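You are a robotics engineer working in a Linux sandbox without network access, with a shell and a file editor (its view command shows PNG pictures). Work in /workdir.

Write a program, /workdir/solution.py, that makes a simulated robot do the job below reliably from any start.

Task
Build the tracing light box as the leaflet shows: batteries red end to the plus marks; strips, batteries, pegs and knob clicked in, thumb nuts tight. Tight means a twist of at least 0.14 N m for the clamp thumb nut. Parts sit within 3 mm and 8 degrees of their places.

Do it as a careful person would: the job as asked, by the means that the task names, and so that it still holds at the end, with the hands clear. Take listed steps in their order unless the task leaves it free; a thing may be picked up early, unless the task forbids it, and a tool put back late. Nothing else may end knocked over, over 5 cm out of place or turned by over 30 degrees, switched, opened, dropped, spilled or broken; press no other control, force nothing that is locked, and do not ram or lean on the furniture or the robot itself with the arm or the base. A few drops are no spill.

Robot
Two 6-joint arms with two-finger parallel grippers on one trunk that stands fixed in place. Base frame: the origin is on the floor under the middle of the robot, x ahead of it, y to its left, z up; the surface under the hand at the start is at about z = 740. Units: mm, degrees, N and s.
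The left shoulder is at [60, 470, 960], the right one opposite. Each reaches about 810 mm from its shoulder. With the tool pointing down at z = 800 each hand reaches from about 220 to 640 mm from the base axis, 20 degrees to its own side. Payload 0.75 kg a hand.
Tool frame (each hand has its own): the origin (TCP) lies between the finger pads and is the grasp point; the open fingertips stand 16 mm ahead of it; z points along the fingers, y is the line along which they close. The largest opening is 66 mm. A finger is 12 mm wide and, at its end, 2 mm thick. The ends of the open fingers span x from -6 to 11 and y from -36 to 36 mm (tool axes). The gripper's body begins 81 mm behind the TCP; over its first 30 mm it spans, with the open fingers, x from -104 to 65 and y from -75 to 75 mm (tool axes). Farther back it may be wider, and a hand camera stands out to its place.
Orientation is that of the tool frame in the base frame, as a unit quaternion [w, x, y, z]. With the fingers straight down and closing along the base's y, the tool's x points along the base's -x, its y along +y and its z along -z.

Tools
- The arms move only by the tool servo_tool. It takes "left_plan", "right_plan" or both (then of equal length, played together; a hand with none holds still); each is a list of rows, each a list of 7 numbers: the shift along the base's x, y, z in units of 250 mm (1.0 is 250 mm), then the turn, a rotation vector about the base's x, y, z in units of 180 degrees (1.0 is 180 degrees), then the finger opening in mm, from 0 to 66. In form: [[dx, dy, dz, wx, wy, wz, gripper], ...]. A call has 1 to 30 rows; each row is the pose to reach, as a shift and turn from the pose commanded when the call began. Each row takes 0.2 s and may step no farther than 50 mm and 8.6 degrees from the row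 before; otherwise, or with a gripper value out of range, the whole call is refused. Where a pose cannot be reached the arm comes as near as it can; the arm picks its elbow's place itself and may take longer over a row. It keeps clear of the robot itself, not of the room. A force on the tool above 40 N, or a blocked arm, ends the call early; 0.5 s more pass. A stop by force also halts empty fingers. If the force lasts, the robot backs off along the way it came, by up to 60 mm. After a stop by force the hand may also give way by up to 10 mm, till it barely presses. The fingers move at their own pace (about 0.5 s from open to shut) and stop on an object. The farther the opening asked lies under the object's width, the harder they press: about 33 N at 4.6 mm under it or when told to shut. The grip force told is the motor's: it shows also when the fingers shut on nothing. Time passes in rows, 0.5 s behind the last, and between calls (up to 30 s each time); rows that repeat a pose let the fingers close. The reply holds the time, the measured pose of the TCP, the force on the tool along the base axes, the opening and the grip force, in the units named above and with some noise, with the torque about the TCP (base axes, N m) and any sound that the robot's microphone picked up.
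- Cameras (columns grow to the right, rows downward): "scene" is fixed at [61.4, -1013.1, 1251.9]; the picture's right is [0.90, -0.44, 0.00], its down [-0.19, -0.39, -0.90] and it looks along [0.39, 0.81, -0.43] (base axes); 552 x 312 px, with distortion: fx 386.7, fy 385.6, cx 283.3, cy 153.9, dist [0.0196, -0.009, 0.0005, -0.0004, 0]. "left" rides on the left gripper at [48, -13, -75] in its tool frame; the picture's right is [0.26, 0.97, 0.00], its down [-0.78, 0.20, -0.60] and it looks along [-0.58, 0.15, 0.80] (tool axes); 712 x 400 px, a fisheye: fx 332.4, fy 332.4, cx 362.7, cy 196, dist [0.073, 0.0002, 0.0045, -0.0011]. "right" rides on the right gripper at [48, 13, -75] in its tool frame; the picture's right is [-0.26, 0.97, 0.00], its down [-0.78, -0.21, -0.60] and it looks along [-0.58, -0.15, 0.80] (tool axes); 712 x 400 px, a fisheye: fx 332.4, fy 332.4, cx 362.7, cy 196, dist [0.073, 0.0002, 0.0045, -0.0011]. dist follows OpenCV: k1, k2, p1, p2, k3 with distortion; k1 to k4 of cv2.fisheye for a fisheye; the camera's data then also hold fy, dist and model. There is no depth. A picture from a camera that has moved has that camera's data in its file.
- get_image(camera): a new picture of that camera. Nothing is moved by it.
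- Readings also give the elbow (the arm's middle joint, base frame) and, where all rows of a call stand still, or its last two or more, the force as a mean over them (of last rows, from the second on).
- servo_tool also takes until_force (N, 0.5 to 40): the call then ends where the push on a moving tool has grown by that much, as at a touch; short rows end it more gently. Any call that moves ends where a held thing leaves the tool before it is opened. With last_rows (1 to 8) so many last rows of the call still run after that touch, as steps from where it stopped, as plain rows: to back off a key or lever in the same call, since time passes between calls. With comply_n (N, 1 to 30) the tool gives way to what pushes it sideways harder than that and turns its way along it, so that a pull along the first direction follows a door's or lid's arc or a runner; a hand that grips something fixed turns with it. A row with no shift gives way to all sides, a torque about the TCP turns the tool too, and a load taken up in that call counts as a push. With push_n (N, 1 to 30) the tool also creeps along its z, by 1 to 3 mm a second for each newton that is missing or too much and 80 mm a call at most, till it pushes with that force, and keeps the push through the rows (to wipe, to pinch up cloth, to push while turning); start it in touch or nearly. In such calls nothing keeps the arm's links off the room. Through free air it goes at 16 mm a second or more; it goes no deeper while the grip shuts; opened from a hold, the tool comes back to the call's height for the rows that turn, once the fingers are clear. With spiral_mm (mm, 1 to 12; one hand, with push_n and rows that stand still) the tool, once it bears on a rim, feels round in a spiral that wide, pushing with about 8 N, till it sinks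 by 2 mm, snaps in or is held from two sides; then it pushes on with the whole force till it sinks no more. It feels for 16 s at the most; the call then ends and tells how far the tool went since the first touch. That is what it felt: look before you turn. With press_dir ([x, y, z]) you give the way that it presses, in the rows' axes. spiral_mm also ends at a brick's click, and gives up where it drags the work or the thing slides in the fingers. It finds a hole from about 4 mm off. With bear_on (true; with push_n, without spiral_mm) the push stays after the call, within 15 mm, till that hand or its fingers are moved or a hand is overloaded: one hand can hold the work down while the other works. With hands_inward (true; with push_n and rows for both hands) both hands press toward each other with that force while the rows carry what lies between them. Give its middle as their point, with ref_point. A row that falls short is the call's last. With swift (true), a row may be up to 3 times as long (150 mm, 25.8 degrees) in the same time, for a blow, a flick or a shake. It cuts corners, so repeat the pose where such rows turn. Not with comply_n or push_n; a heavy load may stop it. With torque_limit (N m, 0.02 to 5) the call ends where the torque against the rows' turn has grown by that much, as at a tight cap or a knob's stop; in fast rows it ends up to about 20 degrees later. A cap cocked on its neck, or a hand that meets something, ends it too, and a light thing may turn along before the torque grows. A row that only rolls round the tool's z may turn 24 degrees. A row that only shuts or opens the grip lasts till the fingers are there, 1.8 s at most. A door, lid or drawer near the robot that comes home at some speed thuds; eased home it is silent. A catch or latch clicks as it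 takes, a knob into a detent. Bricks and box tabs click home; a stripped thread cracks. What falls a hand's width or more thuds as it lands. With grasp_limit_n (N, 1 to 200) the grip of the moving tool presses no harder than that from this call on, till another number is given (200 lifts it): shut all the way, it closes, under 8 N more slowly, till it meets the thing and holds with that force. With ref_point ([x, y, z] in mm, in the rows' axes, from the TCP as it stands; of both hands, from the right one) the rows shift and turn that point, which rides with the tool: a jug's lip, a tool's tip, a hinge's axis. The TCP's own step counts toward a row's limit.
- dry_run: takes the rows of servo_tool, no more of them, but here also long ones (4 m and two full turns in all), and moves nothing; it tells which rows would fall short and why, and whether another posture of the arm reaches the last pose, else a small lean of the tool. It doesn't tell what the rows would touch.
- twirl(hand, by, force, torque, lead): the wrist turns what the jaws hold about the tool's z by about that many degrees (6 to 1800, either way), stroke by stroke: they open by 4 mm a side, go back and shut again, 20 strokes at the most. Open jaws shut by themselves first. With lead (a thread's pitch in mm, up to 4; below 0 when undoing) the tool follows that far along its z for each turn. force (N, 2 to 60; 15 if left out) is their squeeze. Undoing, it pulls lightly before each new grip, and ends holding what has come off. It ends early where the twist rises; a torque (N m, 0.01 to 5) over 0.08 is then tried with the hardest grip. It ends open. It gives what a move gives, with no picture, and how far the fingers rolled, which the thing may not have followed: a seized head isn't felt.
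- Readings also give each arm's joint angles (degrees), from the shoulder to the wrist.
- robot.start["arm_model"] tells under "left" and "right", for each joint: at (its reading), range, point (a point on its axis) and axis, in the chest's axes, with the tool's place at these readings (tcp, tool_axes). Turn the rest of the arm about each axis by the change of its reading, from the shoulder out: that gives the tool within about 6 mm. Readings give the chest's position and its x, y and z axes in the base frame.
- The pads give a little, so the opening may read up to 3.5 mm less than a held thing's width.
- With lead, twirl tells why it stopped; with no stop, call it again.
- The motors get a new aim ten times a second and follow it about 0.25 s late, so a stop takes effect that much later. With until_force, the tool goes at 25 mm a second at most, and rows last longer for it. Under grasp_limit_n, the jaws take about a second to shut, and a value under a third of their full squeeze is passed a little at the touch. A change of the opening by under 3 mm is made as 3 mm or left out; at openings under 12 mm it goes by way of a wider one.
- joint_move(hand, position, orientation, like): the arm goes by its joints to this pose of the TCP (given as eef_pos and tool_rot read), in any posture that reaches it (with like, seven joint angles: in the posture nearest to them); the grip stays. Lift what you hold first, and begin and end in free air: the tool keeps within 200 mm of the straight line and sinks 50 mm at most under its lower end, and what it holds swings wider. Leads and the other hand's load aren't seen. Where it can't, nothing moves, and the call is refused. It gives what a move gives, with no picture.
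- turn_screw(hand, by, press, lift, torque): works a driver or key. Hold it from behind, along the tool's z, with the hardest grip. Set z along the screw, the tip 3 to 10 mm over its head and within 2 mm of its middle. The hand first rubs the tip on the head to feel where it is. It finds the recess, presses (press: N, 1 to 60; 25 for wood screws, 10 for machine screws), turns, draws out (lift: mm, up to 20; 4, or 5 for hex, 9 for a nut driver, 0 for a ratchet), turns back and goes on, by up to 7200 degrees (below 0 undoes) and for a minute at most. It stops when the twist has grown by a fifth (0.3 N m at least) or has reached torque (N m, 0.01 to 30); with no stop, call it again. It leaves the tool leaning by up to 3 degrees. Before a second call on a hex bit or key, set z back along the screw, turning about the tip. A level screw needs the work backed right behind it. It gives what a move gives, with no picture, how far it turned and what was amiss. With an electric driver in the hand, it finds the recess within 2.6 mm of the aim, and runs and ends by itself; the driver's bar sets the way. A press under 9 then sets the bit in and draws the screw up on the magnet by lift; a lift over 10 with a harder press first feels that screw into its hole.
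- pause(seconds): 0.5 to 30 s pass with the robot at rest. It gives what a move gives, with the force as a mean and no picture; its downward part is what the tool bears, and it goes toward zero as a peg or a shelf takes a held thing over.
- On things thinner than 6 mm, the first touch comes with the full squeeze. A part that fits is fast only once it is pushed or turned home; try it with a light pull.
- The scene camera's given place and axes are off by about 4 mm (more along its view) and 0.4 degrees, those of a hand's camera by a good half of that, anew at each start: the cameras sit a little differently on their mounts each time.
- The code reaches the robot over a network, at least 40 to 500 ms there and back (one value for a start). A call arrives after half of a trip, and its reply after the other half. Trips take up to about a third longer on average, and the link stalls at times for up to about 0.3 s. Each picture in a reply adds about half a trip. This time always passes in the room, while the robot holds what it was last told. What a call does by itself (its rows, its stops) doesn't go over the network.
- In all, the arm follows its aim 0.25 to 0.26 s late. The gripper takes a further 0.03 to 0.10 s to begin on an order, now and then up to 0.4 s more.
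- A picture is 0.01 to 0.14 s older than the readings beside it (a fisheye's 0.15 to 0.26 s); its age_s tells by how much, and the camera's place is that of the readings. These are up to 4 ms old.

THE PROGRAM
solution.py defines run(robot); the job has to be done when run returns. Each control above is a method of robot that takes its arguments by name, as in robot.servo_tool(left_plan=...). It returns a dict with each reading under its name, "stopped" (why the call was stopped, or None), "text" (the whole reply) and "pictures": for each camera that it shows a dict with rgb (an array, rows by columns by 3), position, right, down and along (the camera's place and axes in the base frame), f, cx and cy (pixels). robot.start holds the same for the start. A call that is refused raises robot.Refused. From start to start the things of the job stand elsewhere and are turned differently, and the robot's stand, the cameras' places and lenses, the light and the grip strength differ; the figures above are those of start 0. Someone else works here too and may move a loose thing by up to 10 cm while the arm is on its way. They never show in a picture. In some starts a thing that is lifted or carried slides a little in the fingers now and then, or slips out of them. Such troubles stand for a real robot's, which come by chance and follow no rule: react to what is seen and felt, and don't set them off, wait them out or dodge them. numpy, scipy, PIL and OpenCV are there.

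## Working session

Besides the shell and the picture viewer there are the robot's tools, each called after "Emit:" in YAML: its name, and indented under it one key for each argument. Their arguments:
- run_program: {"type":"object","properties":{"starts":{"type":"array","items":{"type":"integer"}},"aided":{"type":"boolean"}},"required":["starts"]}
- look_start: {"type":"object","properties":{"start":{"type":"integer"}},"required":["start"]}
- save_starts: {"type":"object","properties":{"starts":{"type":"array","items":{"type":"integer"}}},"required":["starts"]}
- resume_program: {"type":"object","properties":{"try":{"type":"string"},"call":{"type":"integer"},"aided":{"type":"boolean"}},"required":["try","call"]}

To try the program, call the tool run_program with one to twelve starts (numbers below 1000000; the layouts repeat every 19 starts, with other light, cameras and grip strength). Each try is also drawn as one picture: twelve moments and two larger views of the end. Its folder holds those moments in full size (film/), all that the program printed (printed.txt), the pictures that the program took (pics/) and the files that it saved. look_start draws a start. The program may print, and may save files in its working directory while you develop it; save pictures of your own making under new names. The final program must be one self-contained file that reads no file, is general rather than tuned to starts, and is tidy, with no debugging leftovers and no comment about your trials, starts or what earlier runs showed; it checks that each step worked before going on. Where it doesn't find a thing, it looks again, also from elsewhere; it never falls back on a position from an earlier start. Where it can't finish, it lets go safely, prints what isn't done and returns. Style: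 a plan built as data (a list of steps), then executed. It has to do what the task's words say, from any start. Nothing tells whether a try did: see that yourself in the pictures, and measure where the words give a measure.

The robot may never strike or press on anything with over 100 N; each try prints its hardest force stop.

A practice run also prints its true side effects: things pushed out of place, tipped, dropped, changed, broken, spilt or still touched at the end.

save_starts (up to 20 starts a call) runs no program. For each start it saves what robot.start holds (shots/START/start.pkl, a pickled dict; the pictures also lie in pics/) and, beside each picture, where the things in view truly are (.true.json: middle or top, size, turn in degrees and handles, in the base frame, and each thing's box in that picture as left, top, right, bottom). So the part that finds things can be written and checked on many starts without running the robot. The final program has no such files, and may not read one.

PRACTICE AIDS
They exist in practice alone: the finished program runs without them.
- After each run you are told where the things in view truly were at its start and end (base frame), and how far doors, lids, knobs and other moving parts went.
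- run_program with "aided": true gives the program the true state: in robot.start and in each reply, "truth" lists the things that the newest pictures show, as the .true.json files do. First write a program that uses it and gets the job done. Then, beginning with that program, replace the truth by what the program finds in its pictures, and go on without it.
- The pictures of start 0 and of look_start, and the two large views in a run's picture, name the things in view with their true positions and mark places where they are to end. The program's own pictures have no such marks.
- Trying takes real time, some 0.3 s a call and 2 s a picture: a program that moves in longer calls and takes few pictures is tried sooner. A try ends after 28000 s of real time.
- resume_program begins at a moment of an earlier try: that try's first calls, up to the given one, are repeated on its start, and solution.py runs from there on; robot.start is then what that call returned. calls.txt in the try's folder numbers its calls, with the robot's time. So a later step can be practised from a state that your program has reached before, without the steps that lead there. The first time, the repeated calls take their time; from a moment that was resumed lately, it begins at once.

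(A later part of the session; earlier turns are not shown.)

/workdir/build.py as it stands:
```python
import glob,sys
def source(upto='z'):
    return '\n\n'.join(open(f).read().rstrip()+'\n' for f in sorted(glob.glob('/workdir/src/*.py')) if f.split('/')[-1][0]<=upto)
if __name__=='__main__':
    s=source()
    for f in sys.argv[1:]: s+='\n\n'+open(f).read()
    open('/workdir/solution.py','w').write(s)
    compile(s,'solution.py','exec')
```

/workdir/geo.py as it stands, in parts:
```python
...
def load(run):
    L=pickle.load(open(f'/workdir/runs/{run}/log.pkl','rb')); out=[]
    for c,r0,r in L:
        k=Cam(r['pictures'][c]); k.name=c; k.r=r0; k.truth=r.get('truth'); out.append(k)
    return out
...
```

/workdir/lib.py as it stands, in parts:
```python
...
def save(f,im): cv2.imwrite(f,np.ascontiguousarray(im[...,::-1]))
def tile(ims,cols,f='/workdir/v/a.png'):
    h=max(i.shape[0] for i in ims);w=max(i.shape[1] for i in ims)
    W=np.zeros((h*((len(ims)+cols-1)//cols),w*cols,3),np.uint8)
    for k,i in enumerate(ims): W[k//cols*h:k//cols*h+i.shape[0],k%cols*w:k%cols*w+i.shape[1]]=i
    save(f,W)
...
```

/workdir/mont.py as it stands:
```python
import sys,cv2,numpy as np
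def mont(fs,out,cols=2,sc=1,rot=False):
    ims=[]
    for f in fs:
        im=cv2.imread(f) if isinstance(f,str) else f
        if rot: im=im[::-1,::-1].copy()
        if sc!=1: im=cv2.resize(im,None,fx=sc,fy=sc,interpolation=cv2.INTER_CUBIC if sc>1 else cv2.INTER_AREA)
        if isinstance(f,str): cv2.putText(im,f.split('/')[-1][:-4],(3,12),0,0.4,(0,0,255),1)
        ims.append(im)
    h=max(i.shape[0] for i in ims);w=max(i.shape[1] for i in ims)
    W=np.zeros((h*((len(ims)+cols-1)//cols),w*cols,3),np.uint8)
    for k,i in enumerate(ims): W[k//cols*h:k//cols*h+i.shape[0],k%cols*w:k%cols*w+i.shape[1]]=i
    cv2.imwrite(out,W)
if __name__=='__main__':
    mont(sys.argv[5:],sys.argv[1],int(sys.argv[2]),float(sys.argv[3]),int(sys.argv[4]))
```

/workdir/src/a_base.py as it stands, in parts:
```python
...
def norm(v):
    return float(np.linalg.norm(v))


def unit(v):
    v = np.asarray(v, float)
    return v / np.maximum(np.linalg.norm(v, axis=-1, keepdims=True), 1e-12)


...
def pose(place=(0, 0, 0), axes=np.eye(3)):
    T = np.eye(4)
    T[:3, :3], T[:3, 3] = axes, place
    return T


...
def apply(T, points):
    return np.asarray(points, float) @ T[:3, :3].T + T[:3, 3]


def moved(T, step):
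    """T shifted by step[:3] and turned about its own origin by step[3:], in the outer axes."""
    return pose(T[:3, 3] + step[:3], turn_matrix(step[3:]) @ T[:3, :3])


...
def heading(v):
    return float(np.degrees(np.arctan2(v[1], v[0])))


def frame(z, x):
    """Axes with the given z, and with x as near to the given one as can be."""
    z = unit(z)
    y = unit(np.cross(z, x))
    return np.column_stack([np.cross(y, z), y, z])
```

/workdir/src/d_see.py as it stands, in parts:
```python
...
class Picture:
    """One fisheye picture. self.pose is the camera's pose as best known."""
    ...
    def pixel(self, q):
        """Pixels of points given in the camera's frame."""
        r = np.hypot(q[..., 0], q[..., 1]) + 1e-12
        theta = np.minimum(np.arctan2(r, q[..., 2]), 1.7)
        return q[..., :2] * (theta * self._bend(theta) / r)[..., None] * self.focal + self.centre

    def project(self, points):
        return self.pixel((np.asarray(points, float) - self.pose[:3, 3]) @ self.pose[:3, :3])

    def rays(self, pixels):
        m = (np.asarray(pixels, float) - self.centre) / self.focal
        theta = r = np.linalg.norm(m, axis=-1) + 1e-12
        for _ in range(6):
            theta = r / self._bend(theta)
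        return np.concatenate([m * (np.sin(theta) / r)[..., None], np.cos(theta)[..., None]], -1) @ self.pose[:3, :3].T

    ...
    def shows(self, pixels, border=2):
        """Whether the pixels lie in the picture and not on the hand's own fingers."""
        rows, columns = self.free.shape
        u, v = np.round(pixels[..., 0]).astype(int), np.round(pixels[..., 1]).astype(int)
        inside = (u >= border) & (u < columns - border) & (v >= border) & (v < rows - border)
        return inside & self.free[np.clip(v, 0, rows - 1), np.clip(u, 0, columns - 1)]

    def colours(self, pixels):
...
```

Emit:
run_program:
  starts: [0]

```text
start 0: the program ran to its end; ended at 79 s after 53 calls; force stops 0; side effects: none; picture: runs/006_start0/film.png
truly, at the start (base frame, mm): diffuser panel middle [536.0, 243.0, 762.0], turned -112.0 degrees; peg bar middle [385.0, 165.0, 761.0], turned -90.0 degrees; scale bar middle [325.0, 165.0, 761.0], turned -90.0 degrees; battery middle [655.0, -322.0, 747.0], turned -88.0 degrees; battery middle [606.0, -543.0, 747.0], turned -150.0 degrees; battery middle [448.0, -410.0, 756.0], turned 8.0 degrees; battery middle [369.0, -367.0, 756.0], turned 151.0 degrees; led strip middle [530.0, -285.0, 755.0], turned -90.0 degrees; led strip middle [337.0, -272.0, 755.0], turned -70.0 degrees; led strip middle [511.0, -399.0, 755.0], turned 155.0 degrees; led strip middle [598.0, -438.0, 755.0], turned -135.0 degrees; led strip middle [376.0, -533.0, 746.0], turned 178.0 degrees; clamp thumb nut middle [286.0, 34.0, 755.0], turned 92.0 degrees; clamp thumb nut middle [545.0, 77.0, 755.0], turned -93.0 degrees; clamp thumb nut middle [399.0, 16.0, 755.0], turned -85.0 degrees; clamp thumb nut middle [398.0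, -118.0, 755.0], turned 130.0 degrees
truly, at the end (base frame, mm): diffuser panel middle [536.0, 243.0, 762.0], turned -112.0 degrees; peg bar middle [385.0, 165.0, 761.0], turned -90.0 degrees; scale bar middle [325.0, 165.0, 761.0], turned -90.0 degrees; battery middle [655.0, -322.0, 747.0], turned -88.0 degrees; battery middle [606.0, -543.0, 747.0], turned -150.0 degrees; battery middle [448.0, -410.0, 756.0], turned 8.0 degrees; battery middle [369.0, -367.0, 756.0], turned 151.0 degrees; led strip middle [530.0, -285.0, 755.0], turned -90.0 degrees; led strip middle [337.0, -272.0, 755.0], turned -70.0 degrees; led strip middle [511.0, -399.0, 755.0], turned 155.0 degrees; led strip middle [598.0, -438.0, 755.0], turned -135.0 degrees; led strip middle [376.0, -533.0, 746.0], turned 178.0 degrees; clamp thumb nut middle [286.0, 34.0, 755.0], turned 92.0 degrees; clamp thumb nut middle [545.0, 77.0, 755.0], turned -93.0 degrees; clamp thumb nut middle [399.0, 16.0, 755.0], turned -85.0 degrees; clamp thumb nut middle [398.0, -118.0, 755.0], turned 130.0 degrees
left [ 300.  350. 1000.] err [-0.6  0.2 -1.1] [-0.5  0.2  0. ] None []
right [ 560. -250.  960.] err [ 0.6 -1.2 -0.7] [-0.1 -0.1  0.1] None []
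right [ 560. -250.  960.] err [ 0.7 -0.4 -0.7] [-0.1 -0.2  0.1] None []
right [ 560. -250.  960.] err [ 0.   1.2 -0.6] [ 0.1 -0.  -0.1] None []
right [ 560. -250.  960.] err [ 0.1  0.1 -0.3] [-0.  -0.  -0.3] None []
right [ 560. -250.  960.] err [-0.3  2.5 -0.7] [0.2 0.2 0.4] None []
right [ 560. -250.  960.] err [1.  0.6 0.7] [-0.  -0.2 -0.3] None []
right [ 560. -250.  960.] err [1.  1.  0.2] [-0.1 -0.3 -0. ] None []
right [ 400.  -60. 1000.] err [1.7 1.9 2.3] [0.4 0.1 0. ] None []
left [ 400.  200. 1000.] err [ 2.8  2.  -2.7] [0.2 0.5 0.4] None []
right [400. -40. 900.] err [ 0.3 -1.  -2.4] [-0.2  0.2  0.2] None []
left [400. 130. 920.] err [-0.1 -1.7  1.6] [-0.2 -0.7 -0.1] None []
right [400. -40. 900.] err [-2.4  3.3 -4.1] [-0.1 -0.4  0. ] None []
right [400. -40. 900.] err [0.7 0.3 0.4] [-0.3 -0.3 -0.2] None []
right [400. -40. 900.] err [ 0.2  0.4 -1.1] [ 0.   0.1 -0.3] None []
right [400. -40. 900.] err [1.6 1.2 0.3] [ 0.1 -0.3 -0.2] None []
right [400. -40. 900.] err [0.2 3.1 0.4] [ 0.1 -0.6  0.2] None []
right [400. -40. 900.] err [ 1.6  1.  -4.9] [0.  0.5 0.2] None []
right [400. -40. 900.] err [ 4.  -2.  -5.8] [-0.2  0.5 -0.2] None []
```

```bash
cd /workdir; f=($(ls runs/006_start0/pics/*right.png)); python3 mont.py v/a.png 2 1 0 ${f[@]:1:6}; f=($(ls runs/006_start0/pics/*left.png));  python3 mont.py v/b.png 2 1 1 ${f[@]:2:8}
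```

```text
(no output)
```

View /workdir/v/a.png

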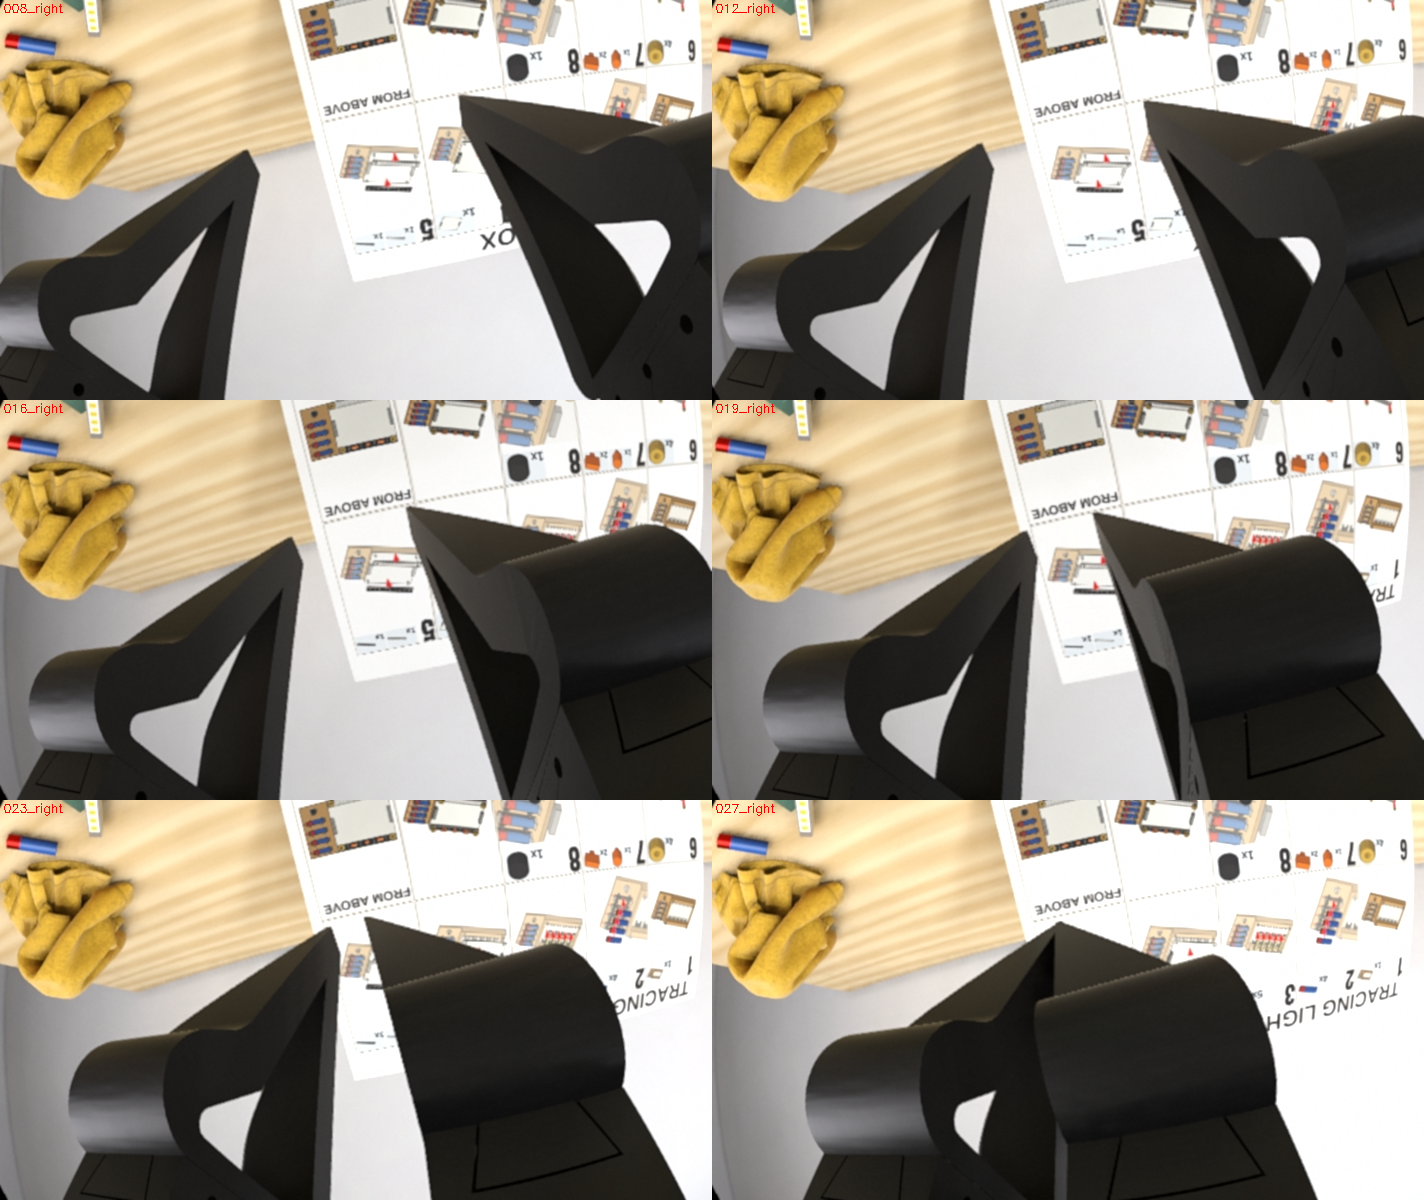

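View /workdir/v/b.png

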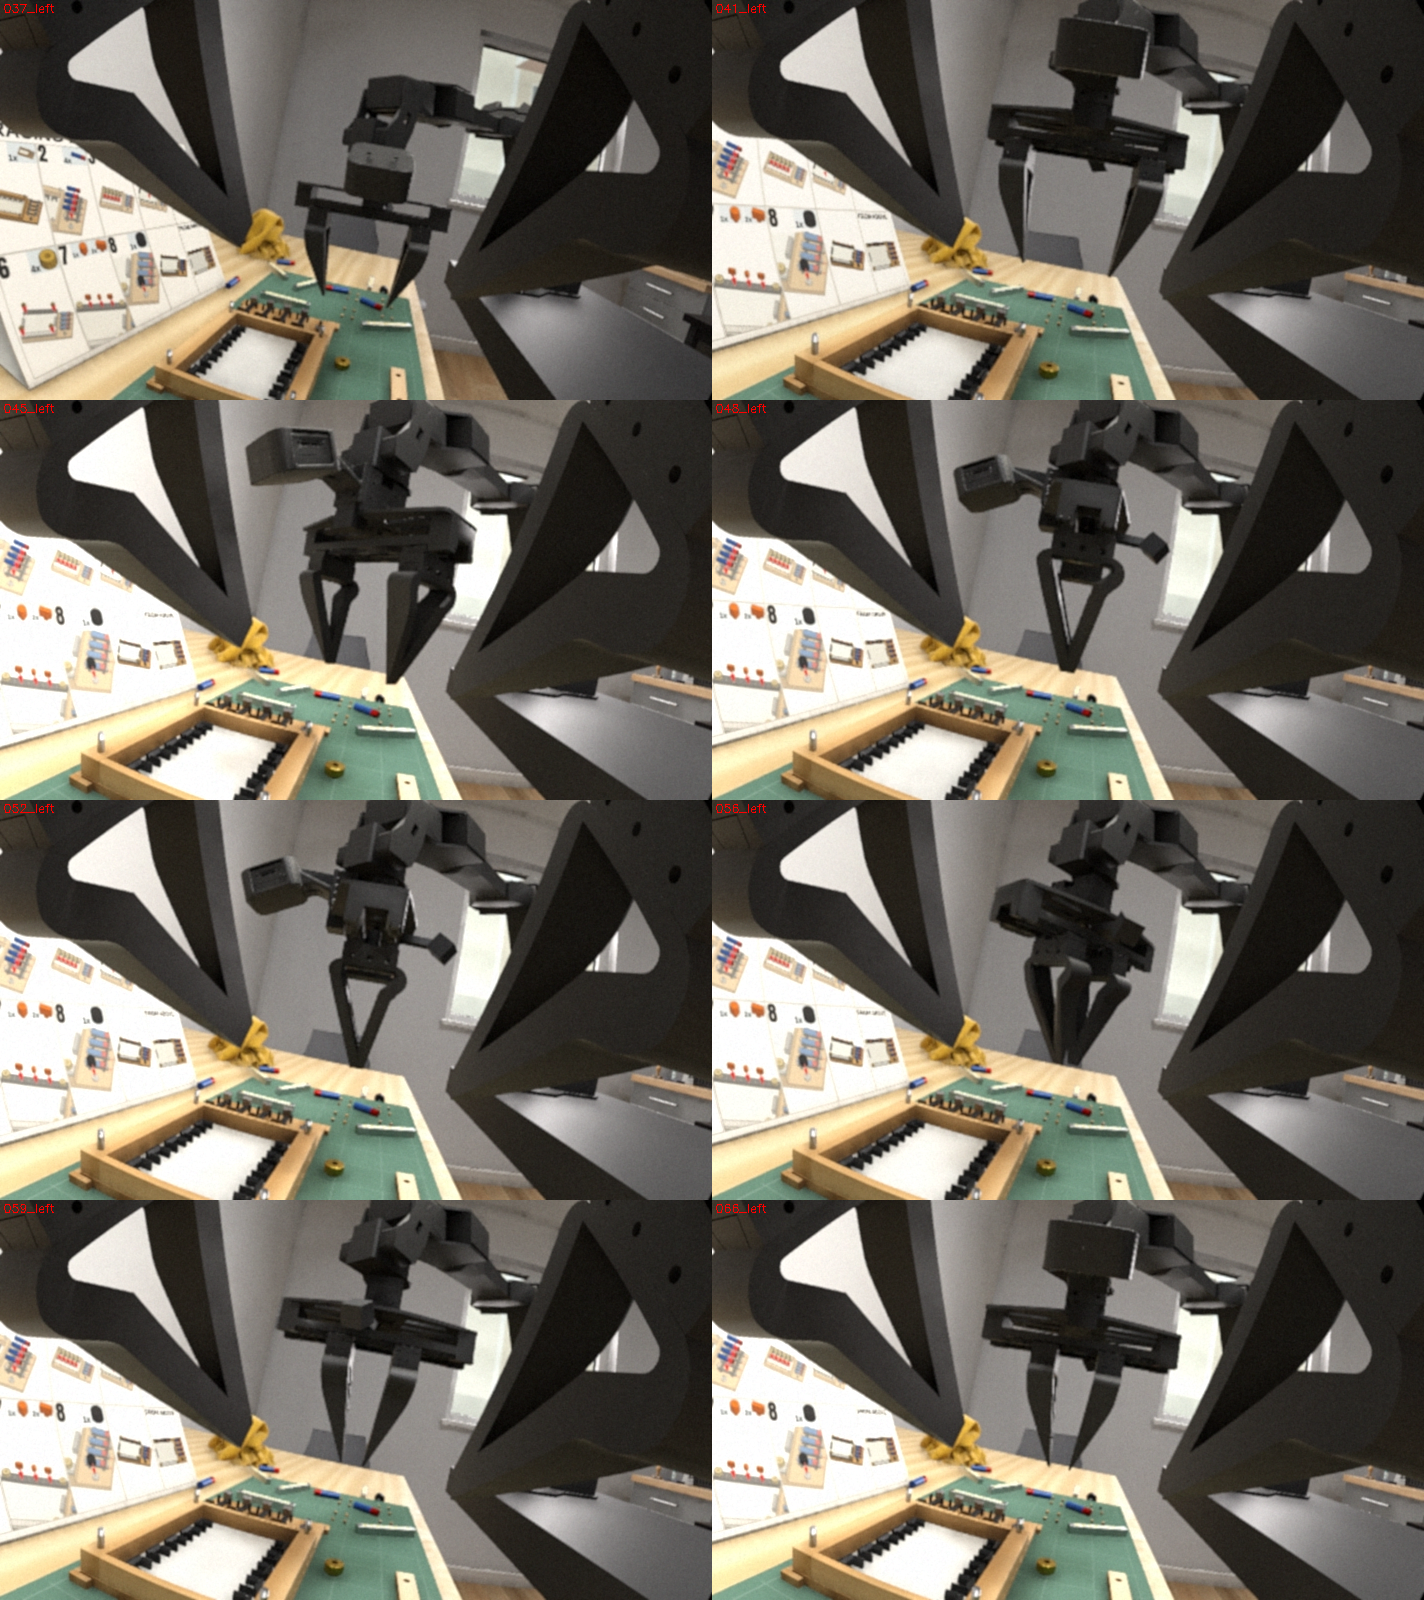

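```bash
cd /workdir; cat > fing.py <<'E'
from lib import *
from scipy.optimize import least_squares
def q2R(q): return Rotation.from_quat([q[1],q[2],q[3],q[0]]).as_matrix()
def mount(h):
    s=1 if h=='right' else -1
    R=np.array([[-0.256*s,-0.7756,-0.577],[0.9667,-0.2052*s,-0.153*s],[0,-0.597,0.8022]]); u,_,v=np.linalg.svd(R)
    return pose((48,12.7*s,-75.4),u@v)
P=[]
L=pickle.load(open('runs/006_start0/log.pkl','rb'))
for c,r0,r in L[:5]:
    p=Picture(r['pictures'][c]); p.g=r0[c+'_opening']; p.h=c; p.id=0; P.append(p); print(p.g)
n=1;M=[]
for s in range(19):
    st=pickle.load(open(f'shots/{s}/start.pkl','rb'))
    for h in('right','left'):
        p=Picture(st['pictures'][h]); p.g=st[h+'_opening']; p.h=h; p.id=n; n+=1; P.append(p)
        m=inv(pose(st[h+'_eef_pos'],q2R(st[h+'_tool_rot'])))@p.told; M.append(gap(mount(h),m)*([1,1,1,1,1,1] if h=='right' else [1,-1,1,-1,1,-1]))
print('mount',np.mean(M,0),np.std(M,0), {(tuple(p.focal),tuple(p.centre)) for p in P[5:12]})
def tri(obs):
    A=np.zeros((3,3));b=np.zeros(3)
    for i,s,uv in obs:
        p=P[i];p.pose=mount(p.h);d=p.rays(np.array(uv,float))*[1,s,1];o=p.pose[:3,3]*[1,s,1]-[0,p.g/2,0]+np.array([0,2.3*s,0]);Q=np.eye(3)-np.outer(d,d);A+=Q;b+=Q@o
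    return np.linalg.solve(A,b)
print('tip+x',tri([(0,-1,(248,150)),(0,1,(461,96)),(2,-1,(291,137)),(2,1,(409,107))]))
print('tip-x',tri([(0,-1,(259,174)),(0,1,(462,125)),(2,-1,(303,165)),(2,1,(414,136))]))
print('apex',tri([(0,-1,(234,200)),(0,1,(486,143))]))
print('valley',tri([(0,-1,(110,254)),(0,1,(578,152)),(2,1,(476,175)),(2,-1,(170,239))]))
print('win',tri([(0,-1,(137,303)),(0,1,(594,223)),(2,1,(493,250)),(2,-1,(198,298))]))
print('knuckle in',tri([(2,1,(510,162)),(3,1,(436,179)),(4,1,(385,190))]), 'out',tri([(2,1,(655,125)),(3,1,(596,135)),(4,1,(555,143))]))
print('kn base in',tri([(2,1,(561,303)),(3,1,(478,323)),(4,1,(425,334))]), 'out',tri([(3,1,(665,274)),(4,1,(623,287))]))
print('base apex',tri([(0,1,(592,377)),(1,1,(551,388))]))
E
python3 fing.py
```

```text
65.9
50.0
34.9
20.2
10.1
mount [-0.1  -0.44  0.2  -0.03 -0.    0.03] [0.75 0.7  0.26 0.07 0.08 0.06] {((np.float64(332.4), np.float64(332.4)), (np.float64(362.7), np.float64(196.0)))}
tip+x [ 8.71  1.76 18.73]
tip-x [-0.53  1.09 17.15]
apex [ 2.63  3.24 -0.73]
valley [ 23.     5.28 -41.36]
win [ 11.34   7.2  -43.7 ]
knuckle in [ 29.48   7.23 -49.36] out [ 30.29  24.45 -48.96]
kn base in [ 21.5    8.41 -60.52] out [ 20.49  27.84 -60.12]
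base apex [-14.51   7.67 -56.84]
```

```bash
cd /workdir; cat >> fing.py <<'E'
# edges: two end points each
ends=np.array([[[-0.5,0.5,17],[-19,6,-55]],[[-.5,.5,17],[8,.5,18]],[[8.5,1,18],[24,20,-40]]],float)
from scipy.sparse import lil_matrix
def pts(ends,bow,p):
    out=[]
    for s in(-1,1):
        for e,(a,b) in enumerate(ends):
            if s*(1 if p.h=='right' else -1)>0 and p.g<30 and e<2: continue
            u=np.linspace(.04,.85,22) if e!=1 else np.linspace(.2,.8,8)
            q=a+(b-a)*u[:,None]; q[:,1]+=bow[e]*4*u*(1-u)+p.g/2; q[:,1]*=s
            out.append(np.c_[q,np.tile((b-a)*[1,s,1],(len(u),1)),np.full(len(u),e),np.full(len(u),s)])
    return np.vstack(out)
def campose(p,m): return moved(mount(p.h),m[p.id])
m=np.zeros((n,6)); bow=np.zeros(3)
for it,reach in enumerate((22,14,8,5,3,2)):
    obs=[]
    for p in P:
        p.pose=campose(p,m); q=pts(ends,bow,p); px=p.project(q[:,:3]); nn=unit(p.project(q[:,:3]+.01*q[:,3:6])-px)[:,::-1]*[1,-1]
        ins=p.project(np.c_[np.full(len(q),3),q[:,7]*(p.g/2+3),np.full(len(q),3)]); nn*=np.sign(((px-ins)*nn).sum(1))[:,None]
        st=np.arange(-reach-2,reach+2.1,.25); I=np.log(p.colours(px[:,None]+st[:,None]*nn[:,None]).mean(2).clip(1)+60); g=I[:,8:]-I[:,:-8]; g*=I[:,:-8]<np.log(190)
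        I=np.exp(I); k=g.argmax(1); 
        g2=I[:,8:]-I[:,:-8]; w=np.exp(-.5*((np.arange(g.shape[1])-k[:,None])/5)**2)*np.maximum(g2,0)**2; off=(w*st[4:-4]).sum(1)/(w.sum(1)+1e-9)
        ok=(g.max(1)>.2)&p.shows(px,6); obs.append((px+off[:,None]*nn,nn,ok))
    def res(x):
        E=x[:18].reshape(3,2,3);b=x[18:21];mm=x[21:].reshape(n,6);o=[]
        for p,(t,nn,ok) in zip(P,obs):
            p.pose=campose(p,mm); o.append((((p.project(pts(E,b,p)[:,:3])-t)*nn).sum(1))[ok]/.4)
        return np.r_[np.concatenate(o),(mm/[1.5,1.5,1.5,.2,.2,.2]).ravel(),(E-ends).ravel()*.3,b*.3]
    x=np.r_[ends.ravel(),bow,m.ravel()]
    for _ in range(3):
        r=res(x); J=np.zeros((len(r),len(x)))
        for j in range(21): d=x.copy();d[j]+=1e-4;J[:,j]=(res(d)-r)/1e-4
        own=np.r_[np.concatenate([np.full(o[2].sum(),p.id) for p,o in zip(P,obs)]),np.repeat(np.arange(n),6),np.full(21,-1)]
        for j in range(6):
            d=x.copy();d[21+j::6]+=1e-4;c=(res(d)-r)/1e-4; i=np.flatnonzero(own>=0); J[i,21+6*own[i]+j]=c[i]
        w=1/(1+(r/(reach/2))**2); w[-(6*n+21):]=1
        x=x-np.linalg.solve(J.T@(J*w[:,None]),J.T@(w*r))
    ends=x[:18].reshape(3,2,3);bow=x[18:21];m=x[21:].reshape(n,6); print(np.median(np.abs(r))*.4,np.mean(np.abs(r)>3))
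print(ends.reshape(3,6),bow,m.std(0),m[:3])
ims=[]
for p in (P[0],P[3],P[6],P[11]):
    p.pose=campose(p,m); im=p.rgb.copy()
    for u,v in p.project(pts(ends,bow,p)[:,:3]): cv2.circle(im,(int(round(u)),int(round(v))),1,(255,0,255),-1)
    ims.append(im)
tile(ims,2)
E
python3 fing.py | tail -14
```

```text
knuckle in [ 29.48   7.23 -49.36] out [ 30.29  24.45 -48.96]
kn base in [ 21.5    8.41 -60.52] out [ 20.49  27.84 -60.12]
base apex [-14.51   7.67 -56.84]
0.19956600149311132 0.06371797679001533
0.27100204395871946 0.10156620787850024
0.15152924056446948 0.05956587582029278
0.1465881779392309 0.05345374664388577
0.12534858814924635 0.01610576923076923
0.1223430192814639 0.01278648974668275
[[ -3.67   0.74   8.75 -15.76   4.   -25.6 ]
 [ -9.86   2.46  -8.54  -0.46  -0.17  17.53]
 [  5.98  -3.48  28.73  16.5   17.99 -22.57]] [ 0.01 -0.    0.2 ] [1.71 1.58 2.2  0.1  0.12 0.16] [[-2.26  1.98  1.44 -0.14  0.15  0.26]
 [-2.07  1.83  1.33 -0.26  0.02  0.25]
 [-0.44 -0.3   1.34 -0.01  0.09 -0.09]]
```

View /workdir/v/a.png

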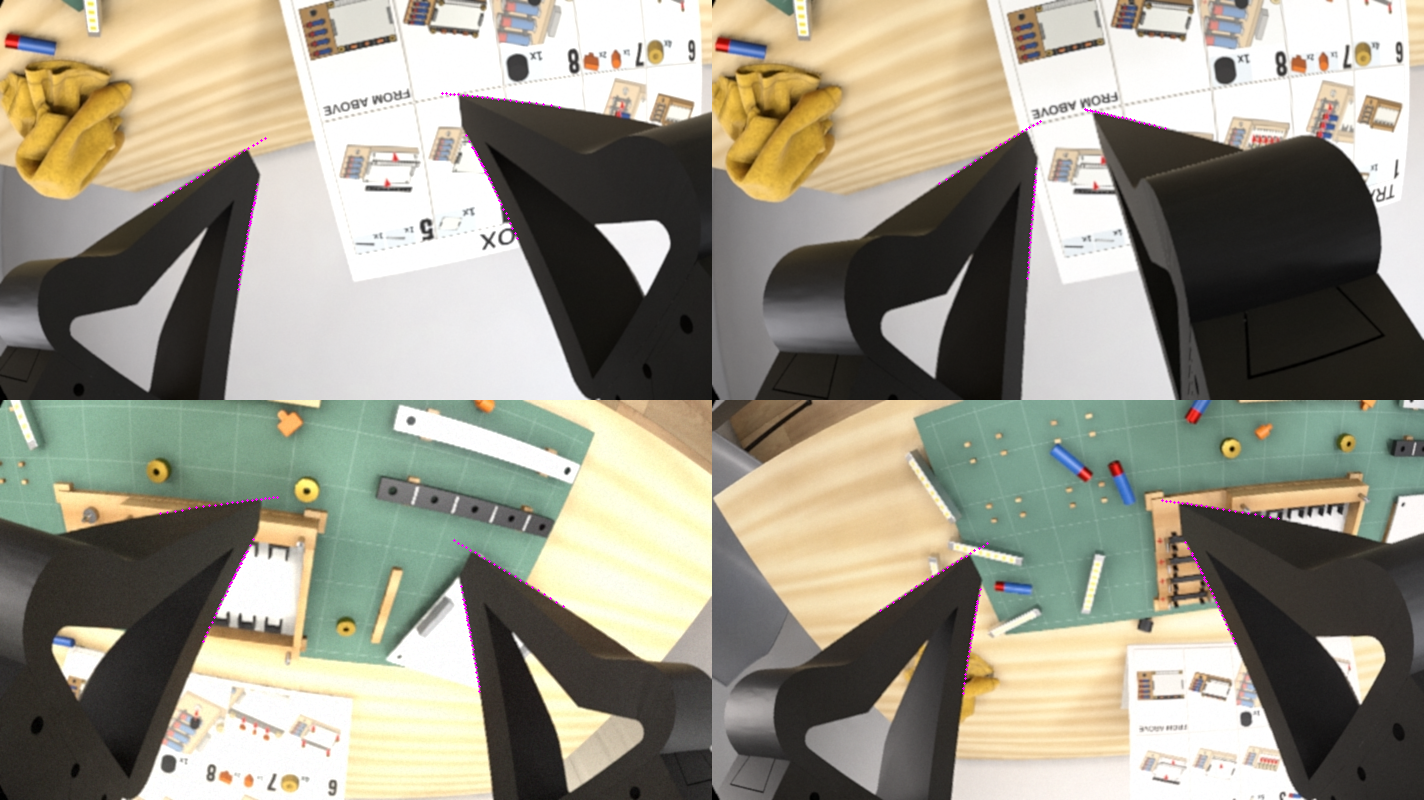

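```bash
cd /workdir; sed -i 's/^ends=np.array.*/ends=np.array([[[-1.1,0.05,16],[-21,5.4,-40]],[[-1,0,16],[8,0,16]],[[8.6,1.9,16],[18,21,-30]]],float); W=np.full((3,2,3),.1); W[0,:,2]=W[2,:,2]=W[1,:,0]=100/; s/(E-ends).ravel()\*.3/((E-ends)*W).ravel()/; s/enumerate((22,14,8,5,3,2))/enumerate((16,10,6,4,3,2))/' fing.py; python3 fing.py | tail -8
```

```text
0.11982497096691905 0.013551912568306011
0.11763226378106656 0.012259194395796848
0.11757566480688056 0.011174408413672217
[[ -1.01  -0.01  16.   -20.99   5.44 -40.  ]
 [ -1.    -0.02  15.74   8.     0.17  16.23]
 [  8.58   2.1   16.    17.94  21.47 -30.  ]] [ 0.02 -0.02  0.01] [1.72 1.59 2.23 0.12 0.13 0.16] [[-2.24  2.1   1.41 -0.05  0.14  0.28]
 [-2.05  2.06  1.52 -0.09 -0.03  0.28]
 [-0.49 -0.45  1.24 -0.09  0.12 -0.11]]
```

View /workdir/v/a.png

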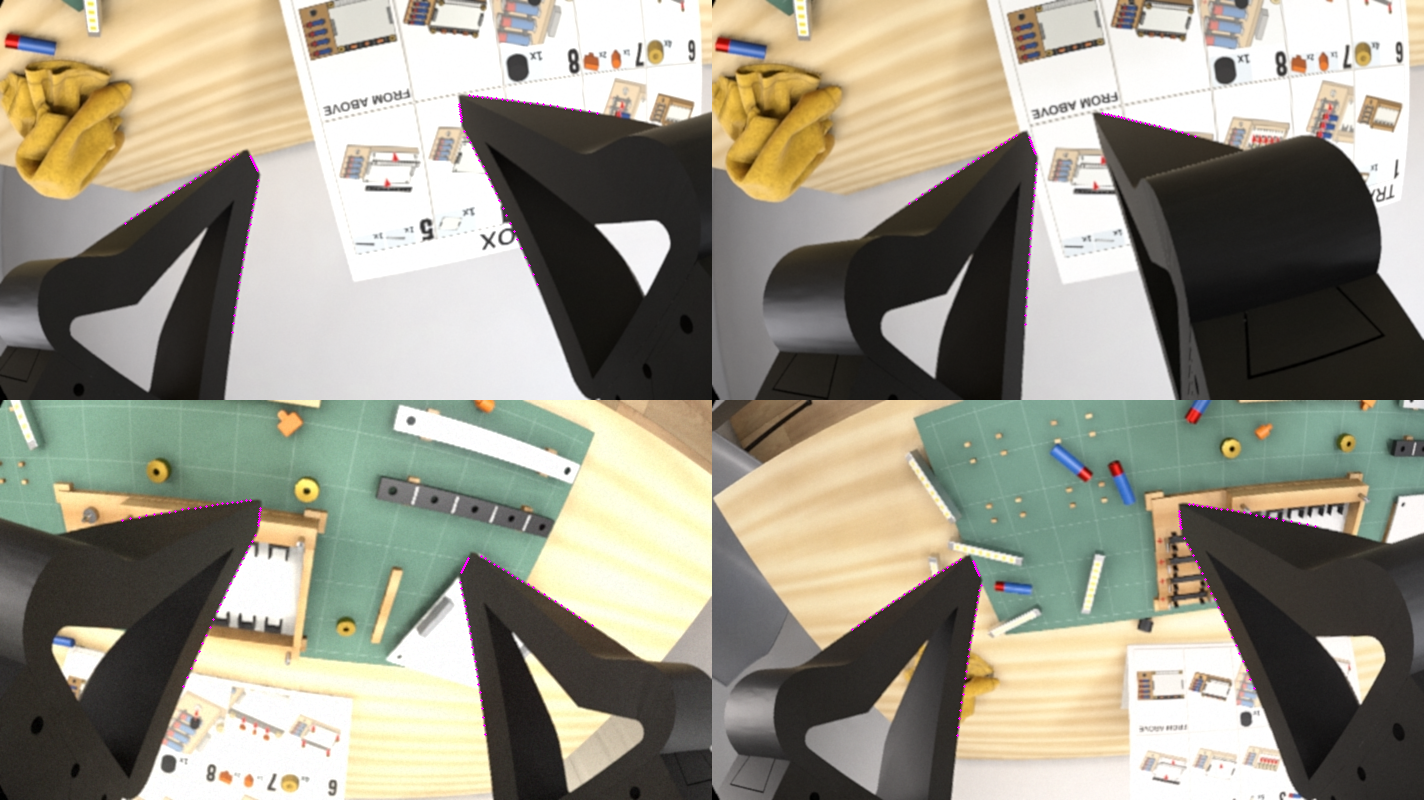

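```bash
cd /workdir; cat > src/c_arm.py <<'E'
# ----------------------------------------------------------------------------------------------
# The arms and the grippers
# ----------------------------------------------------------------------------------------------

SIDE = dict(left=-1, right=1)
UPPER_ARM, FOREARM, WRIST_TO_TCP = np.array([59.55, 0, 300]), 300.0, 199.8
JOINT_LOW = np.array([-175, -104, 11.3, -175, -105, -175])
JOINT_HIGH = np.array([175, 70, 178, 175, 126, 175])
DOWN = np.diag([-1.0, 1.0, -1.0])
TIP = np.array([3.8, 0, 16])
FINGER_EDGES = np.array([[(-1.0, 0, 16), (-21, 5.44, -40)], [(-1, 0, 15.75), (8, 0.15, 16.2)],
                         [(8.58, 2.1, 16), (17.94, 21.47, -30)]])


def shoulder(side):
    return np.array([60.0, -470.0 * SIDE[side], 960.0])


def links(side, joints):
    """Tool pose, elbow, wrist and the six joint axes for these joint angles."""
    s = SIDE[side]
    waist = rot(Z, s * joints[0])
    upper = waist @ rot(Y, joints[1])
    fore = upper @ rot(Y, joints[2])
    rolled = fore @ rot(Z, s * joints[3])
    tool = rolled @ rot(Y, joints[4]) @ rot(Z, s * joints[5])
    elbow = shoulder(side) + upper @ UPPER_ARM
    wrist = elbow + FOREARM * fore[:, 2]
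    axes = np.array([s * Z, waist[:, 1], waist[:, 1], s * fore[:, 2], rolled[:, 1], s * tool[:, 2]])
    return pose(wrist + WRIST_TO_TCP * tool[:, 2], tool), elbow, wrist, axes


def jacobian(side, joints):
    """The tool's step (mm, degrees) for one degree of each joint."""
    tool, elbow, wrist, axes = links(side, joints)
    pivots = np.array([shoulder(side), shoulder(side), elbow, wrist, wrist, wrist])
    return np.vstack([np.radians(np.cross(axes, tool[:3, 3] - pivots)).T, axes.T])


def stretch(side, tool):
    """The distance from the shoulder to the wrist."""
    return norm(tool[:3, 3] - WRIST_TO_TCP * tool[:3, 2] - shoulder(side))


def postures(side, tool):
    """The joint angles, elbow up, that give this tool pose; they may lie outside the joints' ranges."""
    s, upper = SIDE[side], norm(UPPER_ARM)
    w = tool[:3, 3] - WRIST_TO_TCP * tool[:3, 2] - shoulder(side)
    cosine = (w @ w - upper ** 2 - FOREARM ** 2) / (2 * upper * FOREARM)
    if abs(cosine) > 1:
        return []
    bend, crank = np.arccos(cosine), np.arctan2(UPPER_ARM[0], UPPER_ARM[2])
    lean = np.arctan2(np.hypot(w[0], w[1]), w[2]) - np.arctan2(FOREARM * np.sin(bend), upper + FOREARM * cosine)
    arm = np.array([s * heading(w), np.degrees(lean - crank), np.degrees(bend + crank)])
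    m = (rot(Z, s * arm[0]) @ rot(Y, arm[1] + arm[2])).T @ tool[:3, :3]
    pitch = np.degrees(np.arccos(np.clip(m[2, 2], -1, 1)))
    return [np.r_[arm, s * heading(f * m[:2, 2]), f * pitch, s * heading((-f * m[2, 0], f * m[2, 1]))] for f in (1, -1)]


def camera_mount(side):
    s = SIDE[side]
    axes = np.array([[-0.256 * s, -0.7756, -0.577], [0.9667, -0.2052 * s, -0.153 * s], [0, -0.597, 0.8022]])
    u, _, v = np.linalg.svd(axes)
    return pose((48, 12.7 * s, -75.4), u @ v)


def finger_rings(depths):
    """The corners of the finger on the tool's +y side, when shut, at these distances behind its tip."""
    d = np.asarray(depths, float)[:, None]
    back, front, inner, outer = -1 - 0.357 * d, 8.6 + 0.205 * d, 0.097 * d, np.minimum(2.1 + 0.42 * d, 27.5)
    return np.stack([np.c_[x, y, 16 - d] for x, y in ((back, inner), (front, inner), (front, outer), (back, outer))], 1)


def knuckle():
    a = np.radians(np.arange(-90, 91, 15))
    return np.array([(x, y, z) for x, z in zip(19.5 + 11 * np.cos(a), -52 + 11 * np.sin(a)) for y in (6, 13, 20, 27)])


def both_fingers(points, opening):
    one = points.reshape(-1, 3) + (0, opening / 2, 0)
    return one, one * (1, -1, 1)


def finger_mask(picture, mount, opening):
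    """Where the picture is free of the hand's own fingers."""
    base = np.array([(x, y, z) for x in np.linspace(-25, 22, 9) for y in (6, 17, 29) for z in (-50, -60, -68, -75)])
    mask = np.zeros(picture.rgb.shape[:2], np.uint8)
    for piece in (finger_rings(np.linspace(0, 30, 6)), finger_rings(np.linspace(30, 66, 6)), knuckle(), base):
        for points in both_fingers(piece, opening):
            cv2.fillConvexPoly(mask, cv2.convexHull(np.round(picture.pixel(apply(inv(mount), points))).astype(np.int32)), 1)
    return cv2.dilate(mask, np.ones((7, 7), np.uint8)) == 0


def skin(xs, ys, zs, step=9.0):
    axes = [np.linspace(a, b, int(abs(b - a) / step) + 2) for a, b in (xs, ys, zs)]
    return np.array([p for p in itertools.product(*axes) if any(v in ends for v, ends in zip(p, (xs, ys, zs)))])


def _finger_skin():
    rings = finger_rings([0, 2, 4, 6.5, 9, 12, 16, 21, 27, 34, 42, 51, 60, 70])
    sides = [rings + (np.roll(rings, -1, 1) - rings) * u for u in (0, 0.25, 0.5, 0.75)]
    return np.vstack([np.reshape(sides, (-1, 3)), knuckle()[::3]])


FINGER_SKIN = _finger_skin()
BODY_SKIN = np.vstack([skin((-24, 24), (-75, 75), (-81, -111)), skin((-24, 24), (-24, 24), (-111, -215), 16),
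                       skin((-104, -50), (-24, 24), (-100, -150), 12), skin((40, 65), (-24, 24), (-66, -92))])


def hand_skin(opening):
    """Points all over the gripper, in the tool frame."""
    return np.vstack([*both_fingers(FINGER_SKIN, opening), BODY_SKIN])
E
cat > t1.py <<'E'
from lib import *
def q2R(q): return Rotation.from_quat([q[1],q[2],q[3],q[0]]).as_matrix()
L=pickle.load(open('runs/006_start0/log.pkl','rb'))
off=dict(right=np.array([-.7,.03,-.05,2.37,-.55,-2.04]),left=np.array([-.03,-.1,.35,-.68,2.3,-2.35]))
mt=dict(right=moved(camera_mount('right'),np.array([-2.2,2.1,1.4,0,0,.2])),left=moved(camera_mount('left'),np.array([-.5,-.45,1.24,0,0,0])))
def tp(r,h): return links(h,np.array(r[h+'_joint angles'])[[0,1,3,4,5,6]]+off[h])[0]
ims=[]
for i in (0,3):
    c,r0,r=L[i]; p=Picture(r['pictures'][c]); f=finger_mask(p,mt[c],r0[c+'_opening']); im=p.rgb.copy(); im[~f,0]=160; ims.append(im)
for i in (8,11,13,14):
    c,r0,r=L[i]; p=Picture(r['pictures'][c]); p.pose=tp(r0,'left')@mt['left']; im=cv2.resize(p.rgb,None,fx=2,fy=2); im=(255*(im/255.)**.6).astype(np.uint8)
    for u,v in p.project(apply(tp(r0,'right'),hand_skin(r0['right_opening']))): cv2.circle(im,(int(2*u),int(2*v)),0,(255,0,255),-1)
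    ims.append(im[200:800,350:1062][::-1,::-1])
    q=np.array(r0['right_joint angles'])[[0,1,3,4,5,6]]; print(q,postures('right',links('right',q)[0]))
save('v/a.png',np.vstack([np.hstack(ims[j:j+2]) for j in (0,2,4)]))
E
python3 t1.py
```

```text
[ 51.6  43.9  53.2   0.   83.1 -38.6] [array([ 51.6,  43.9,  53.2,  -0. ,  83.1, -38.6]), array([ 51.6,  43.9,  53.2, 180. , -83.1, 141.4])]
[51.6 44.  53.   0.2 83.2 51.9] [array([51.6, 44. , 53. ,  0.2, 83.2, 51.9]), array([  51.6,   44. ,   53. , -179.8,  -83.2, -128.1])]
[ 52.   43.9  52.8  -0.4  82.8 141.9] [array([ 52. ,  43.9,  52.8,  -0.4,  82.8, 141.9]), array([ 52. ,  43.9,  52.8, 179.6, -82.8, -38.1])]
[ 51.1  44.6  52.6   0.2  83.3 -38.9] [array([ 51.1,  44.6,  52.6,   0.2,  83.3, -38.9]), array([  51.1,   44.6,   52.6, -179.8,  -83.3,  141.1])]
```

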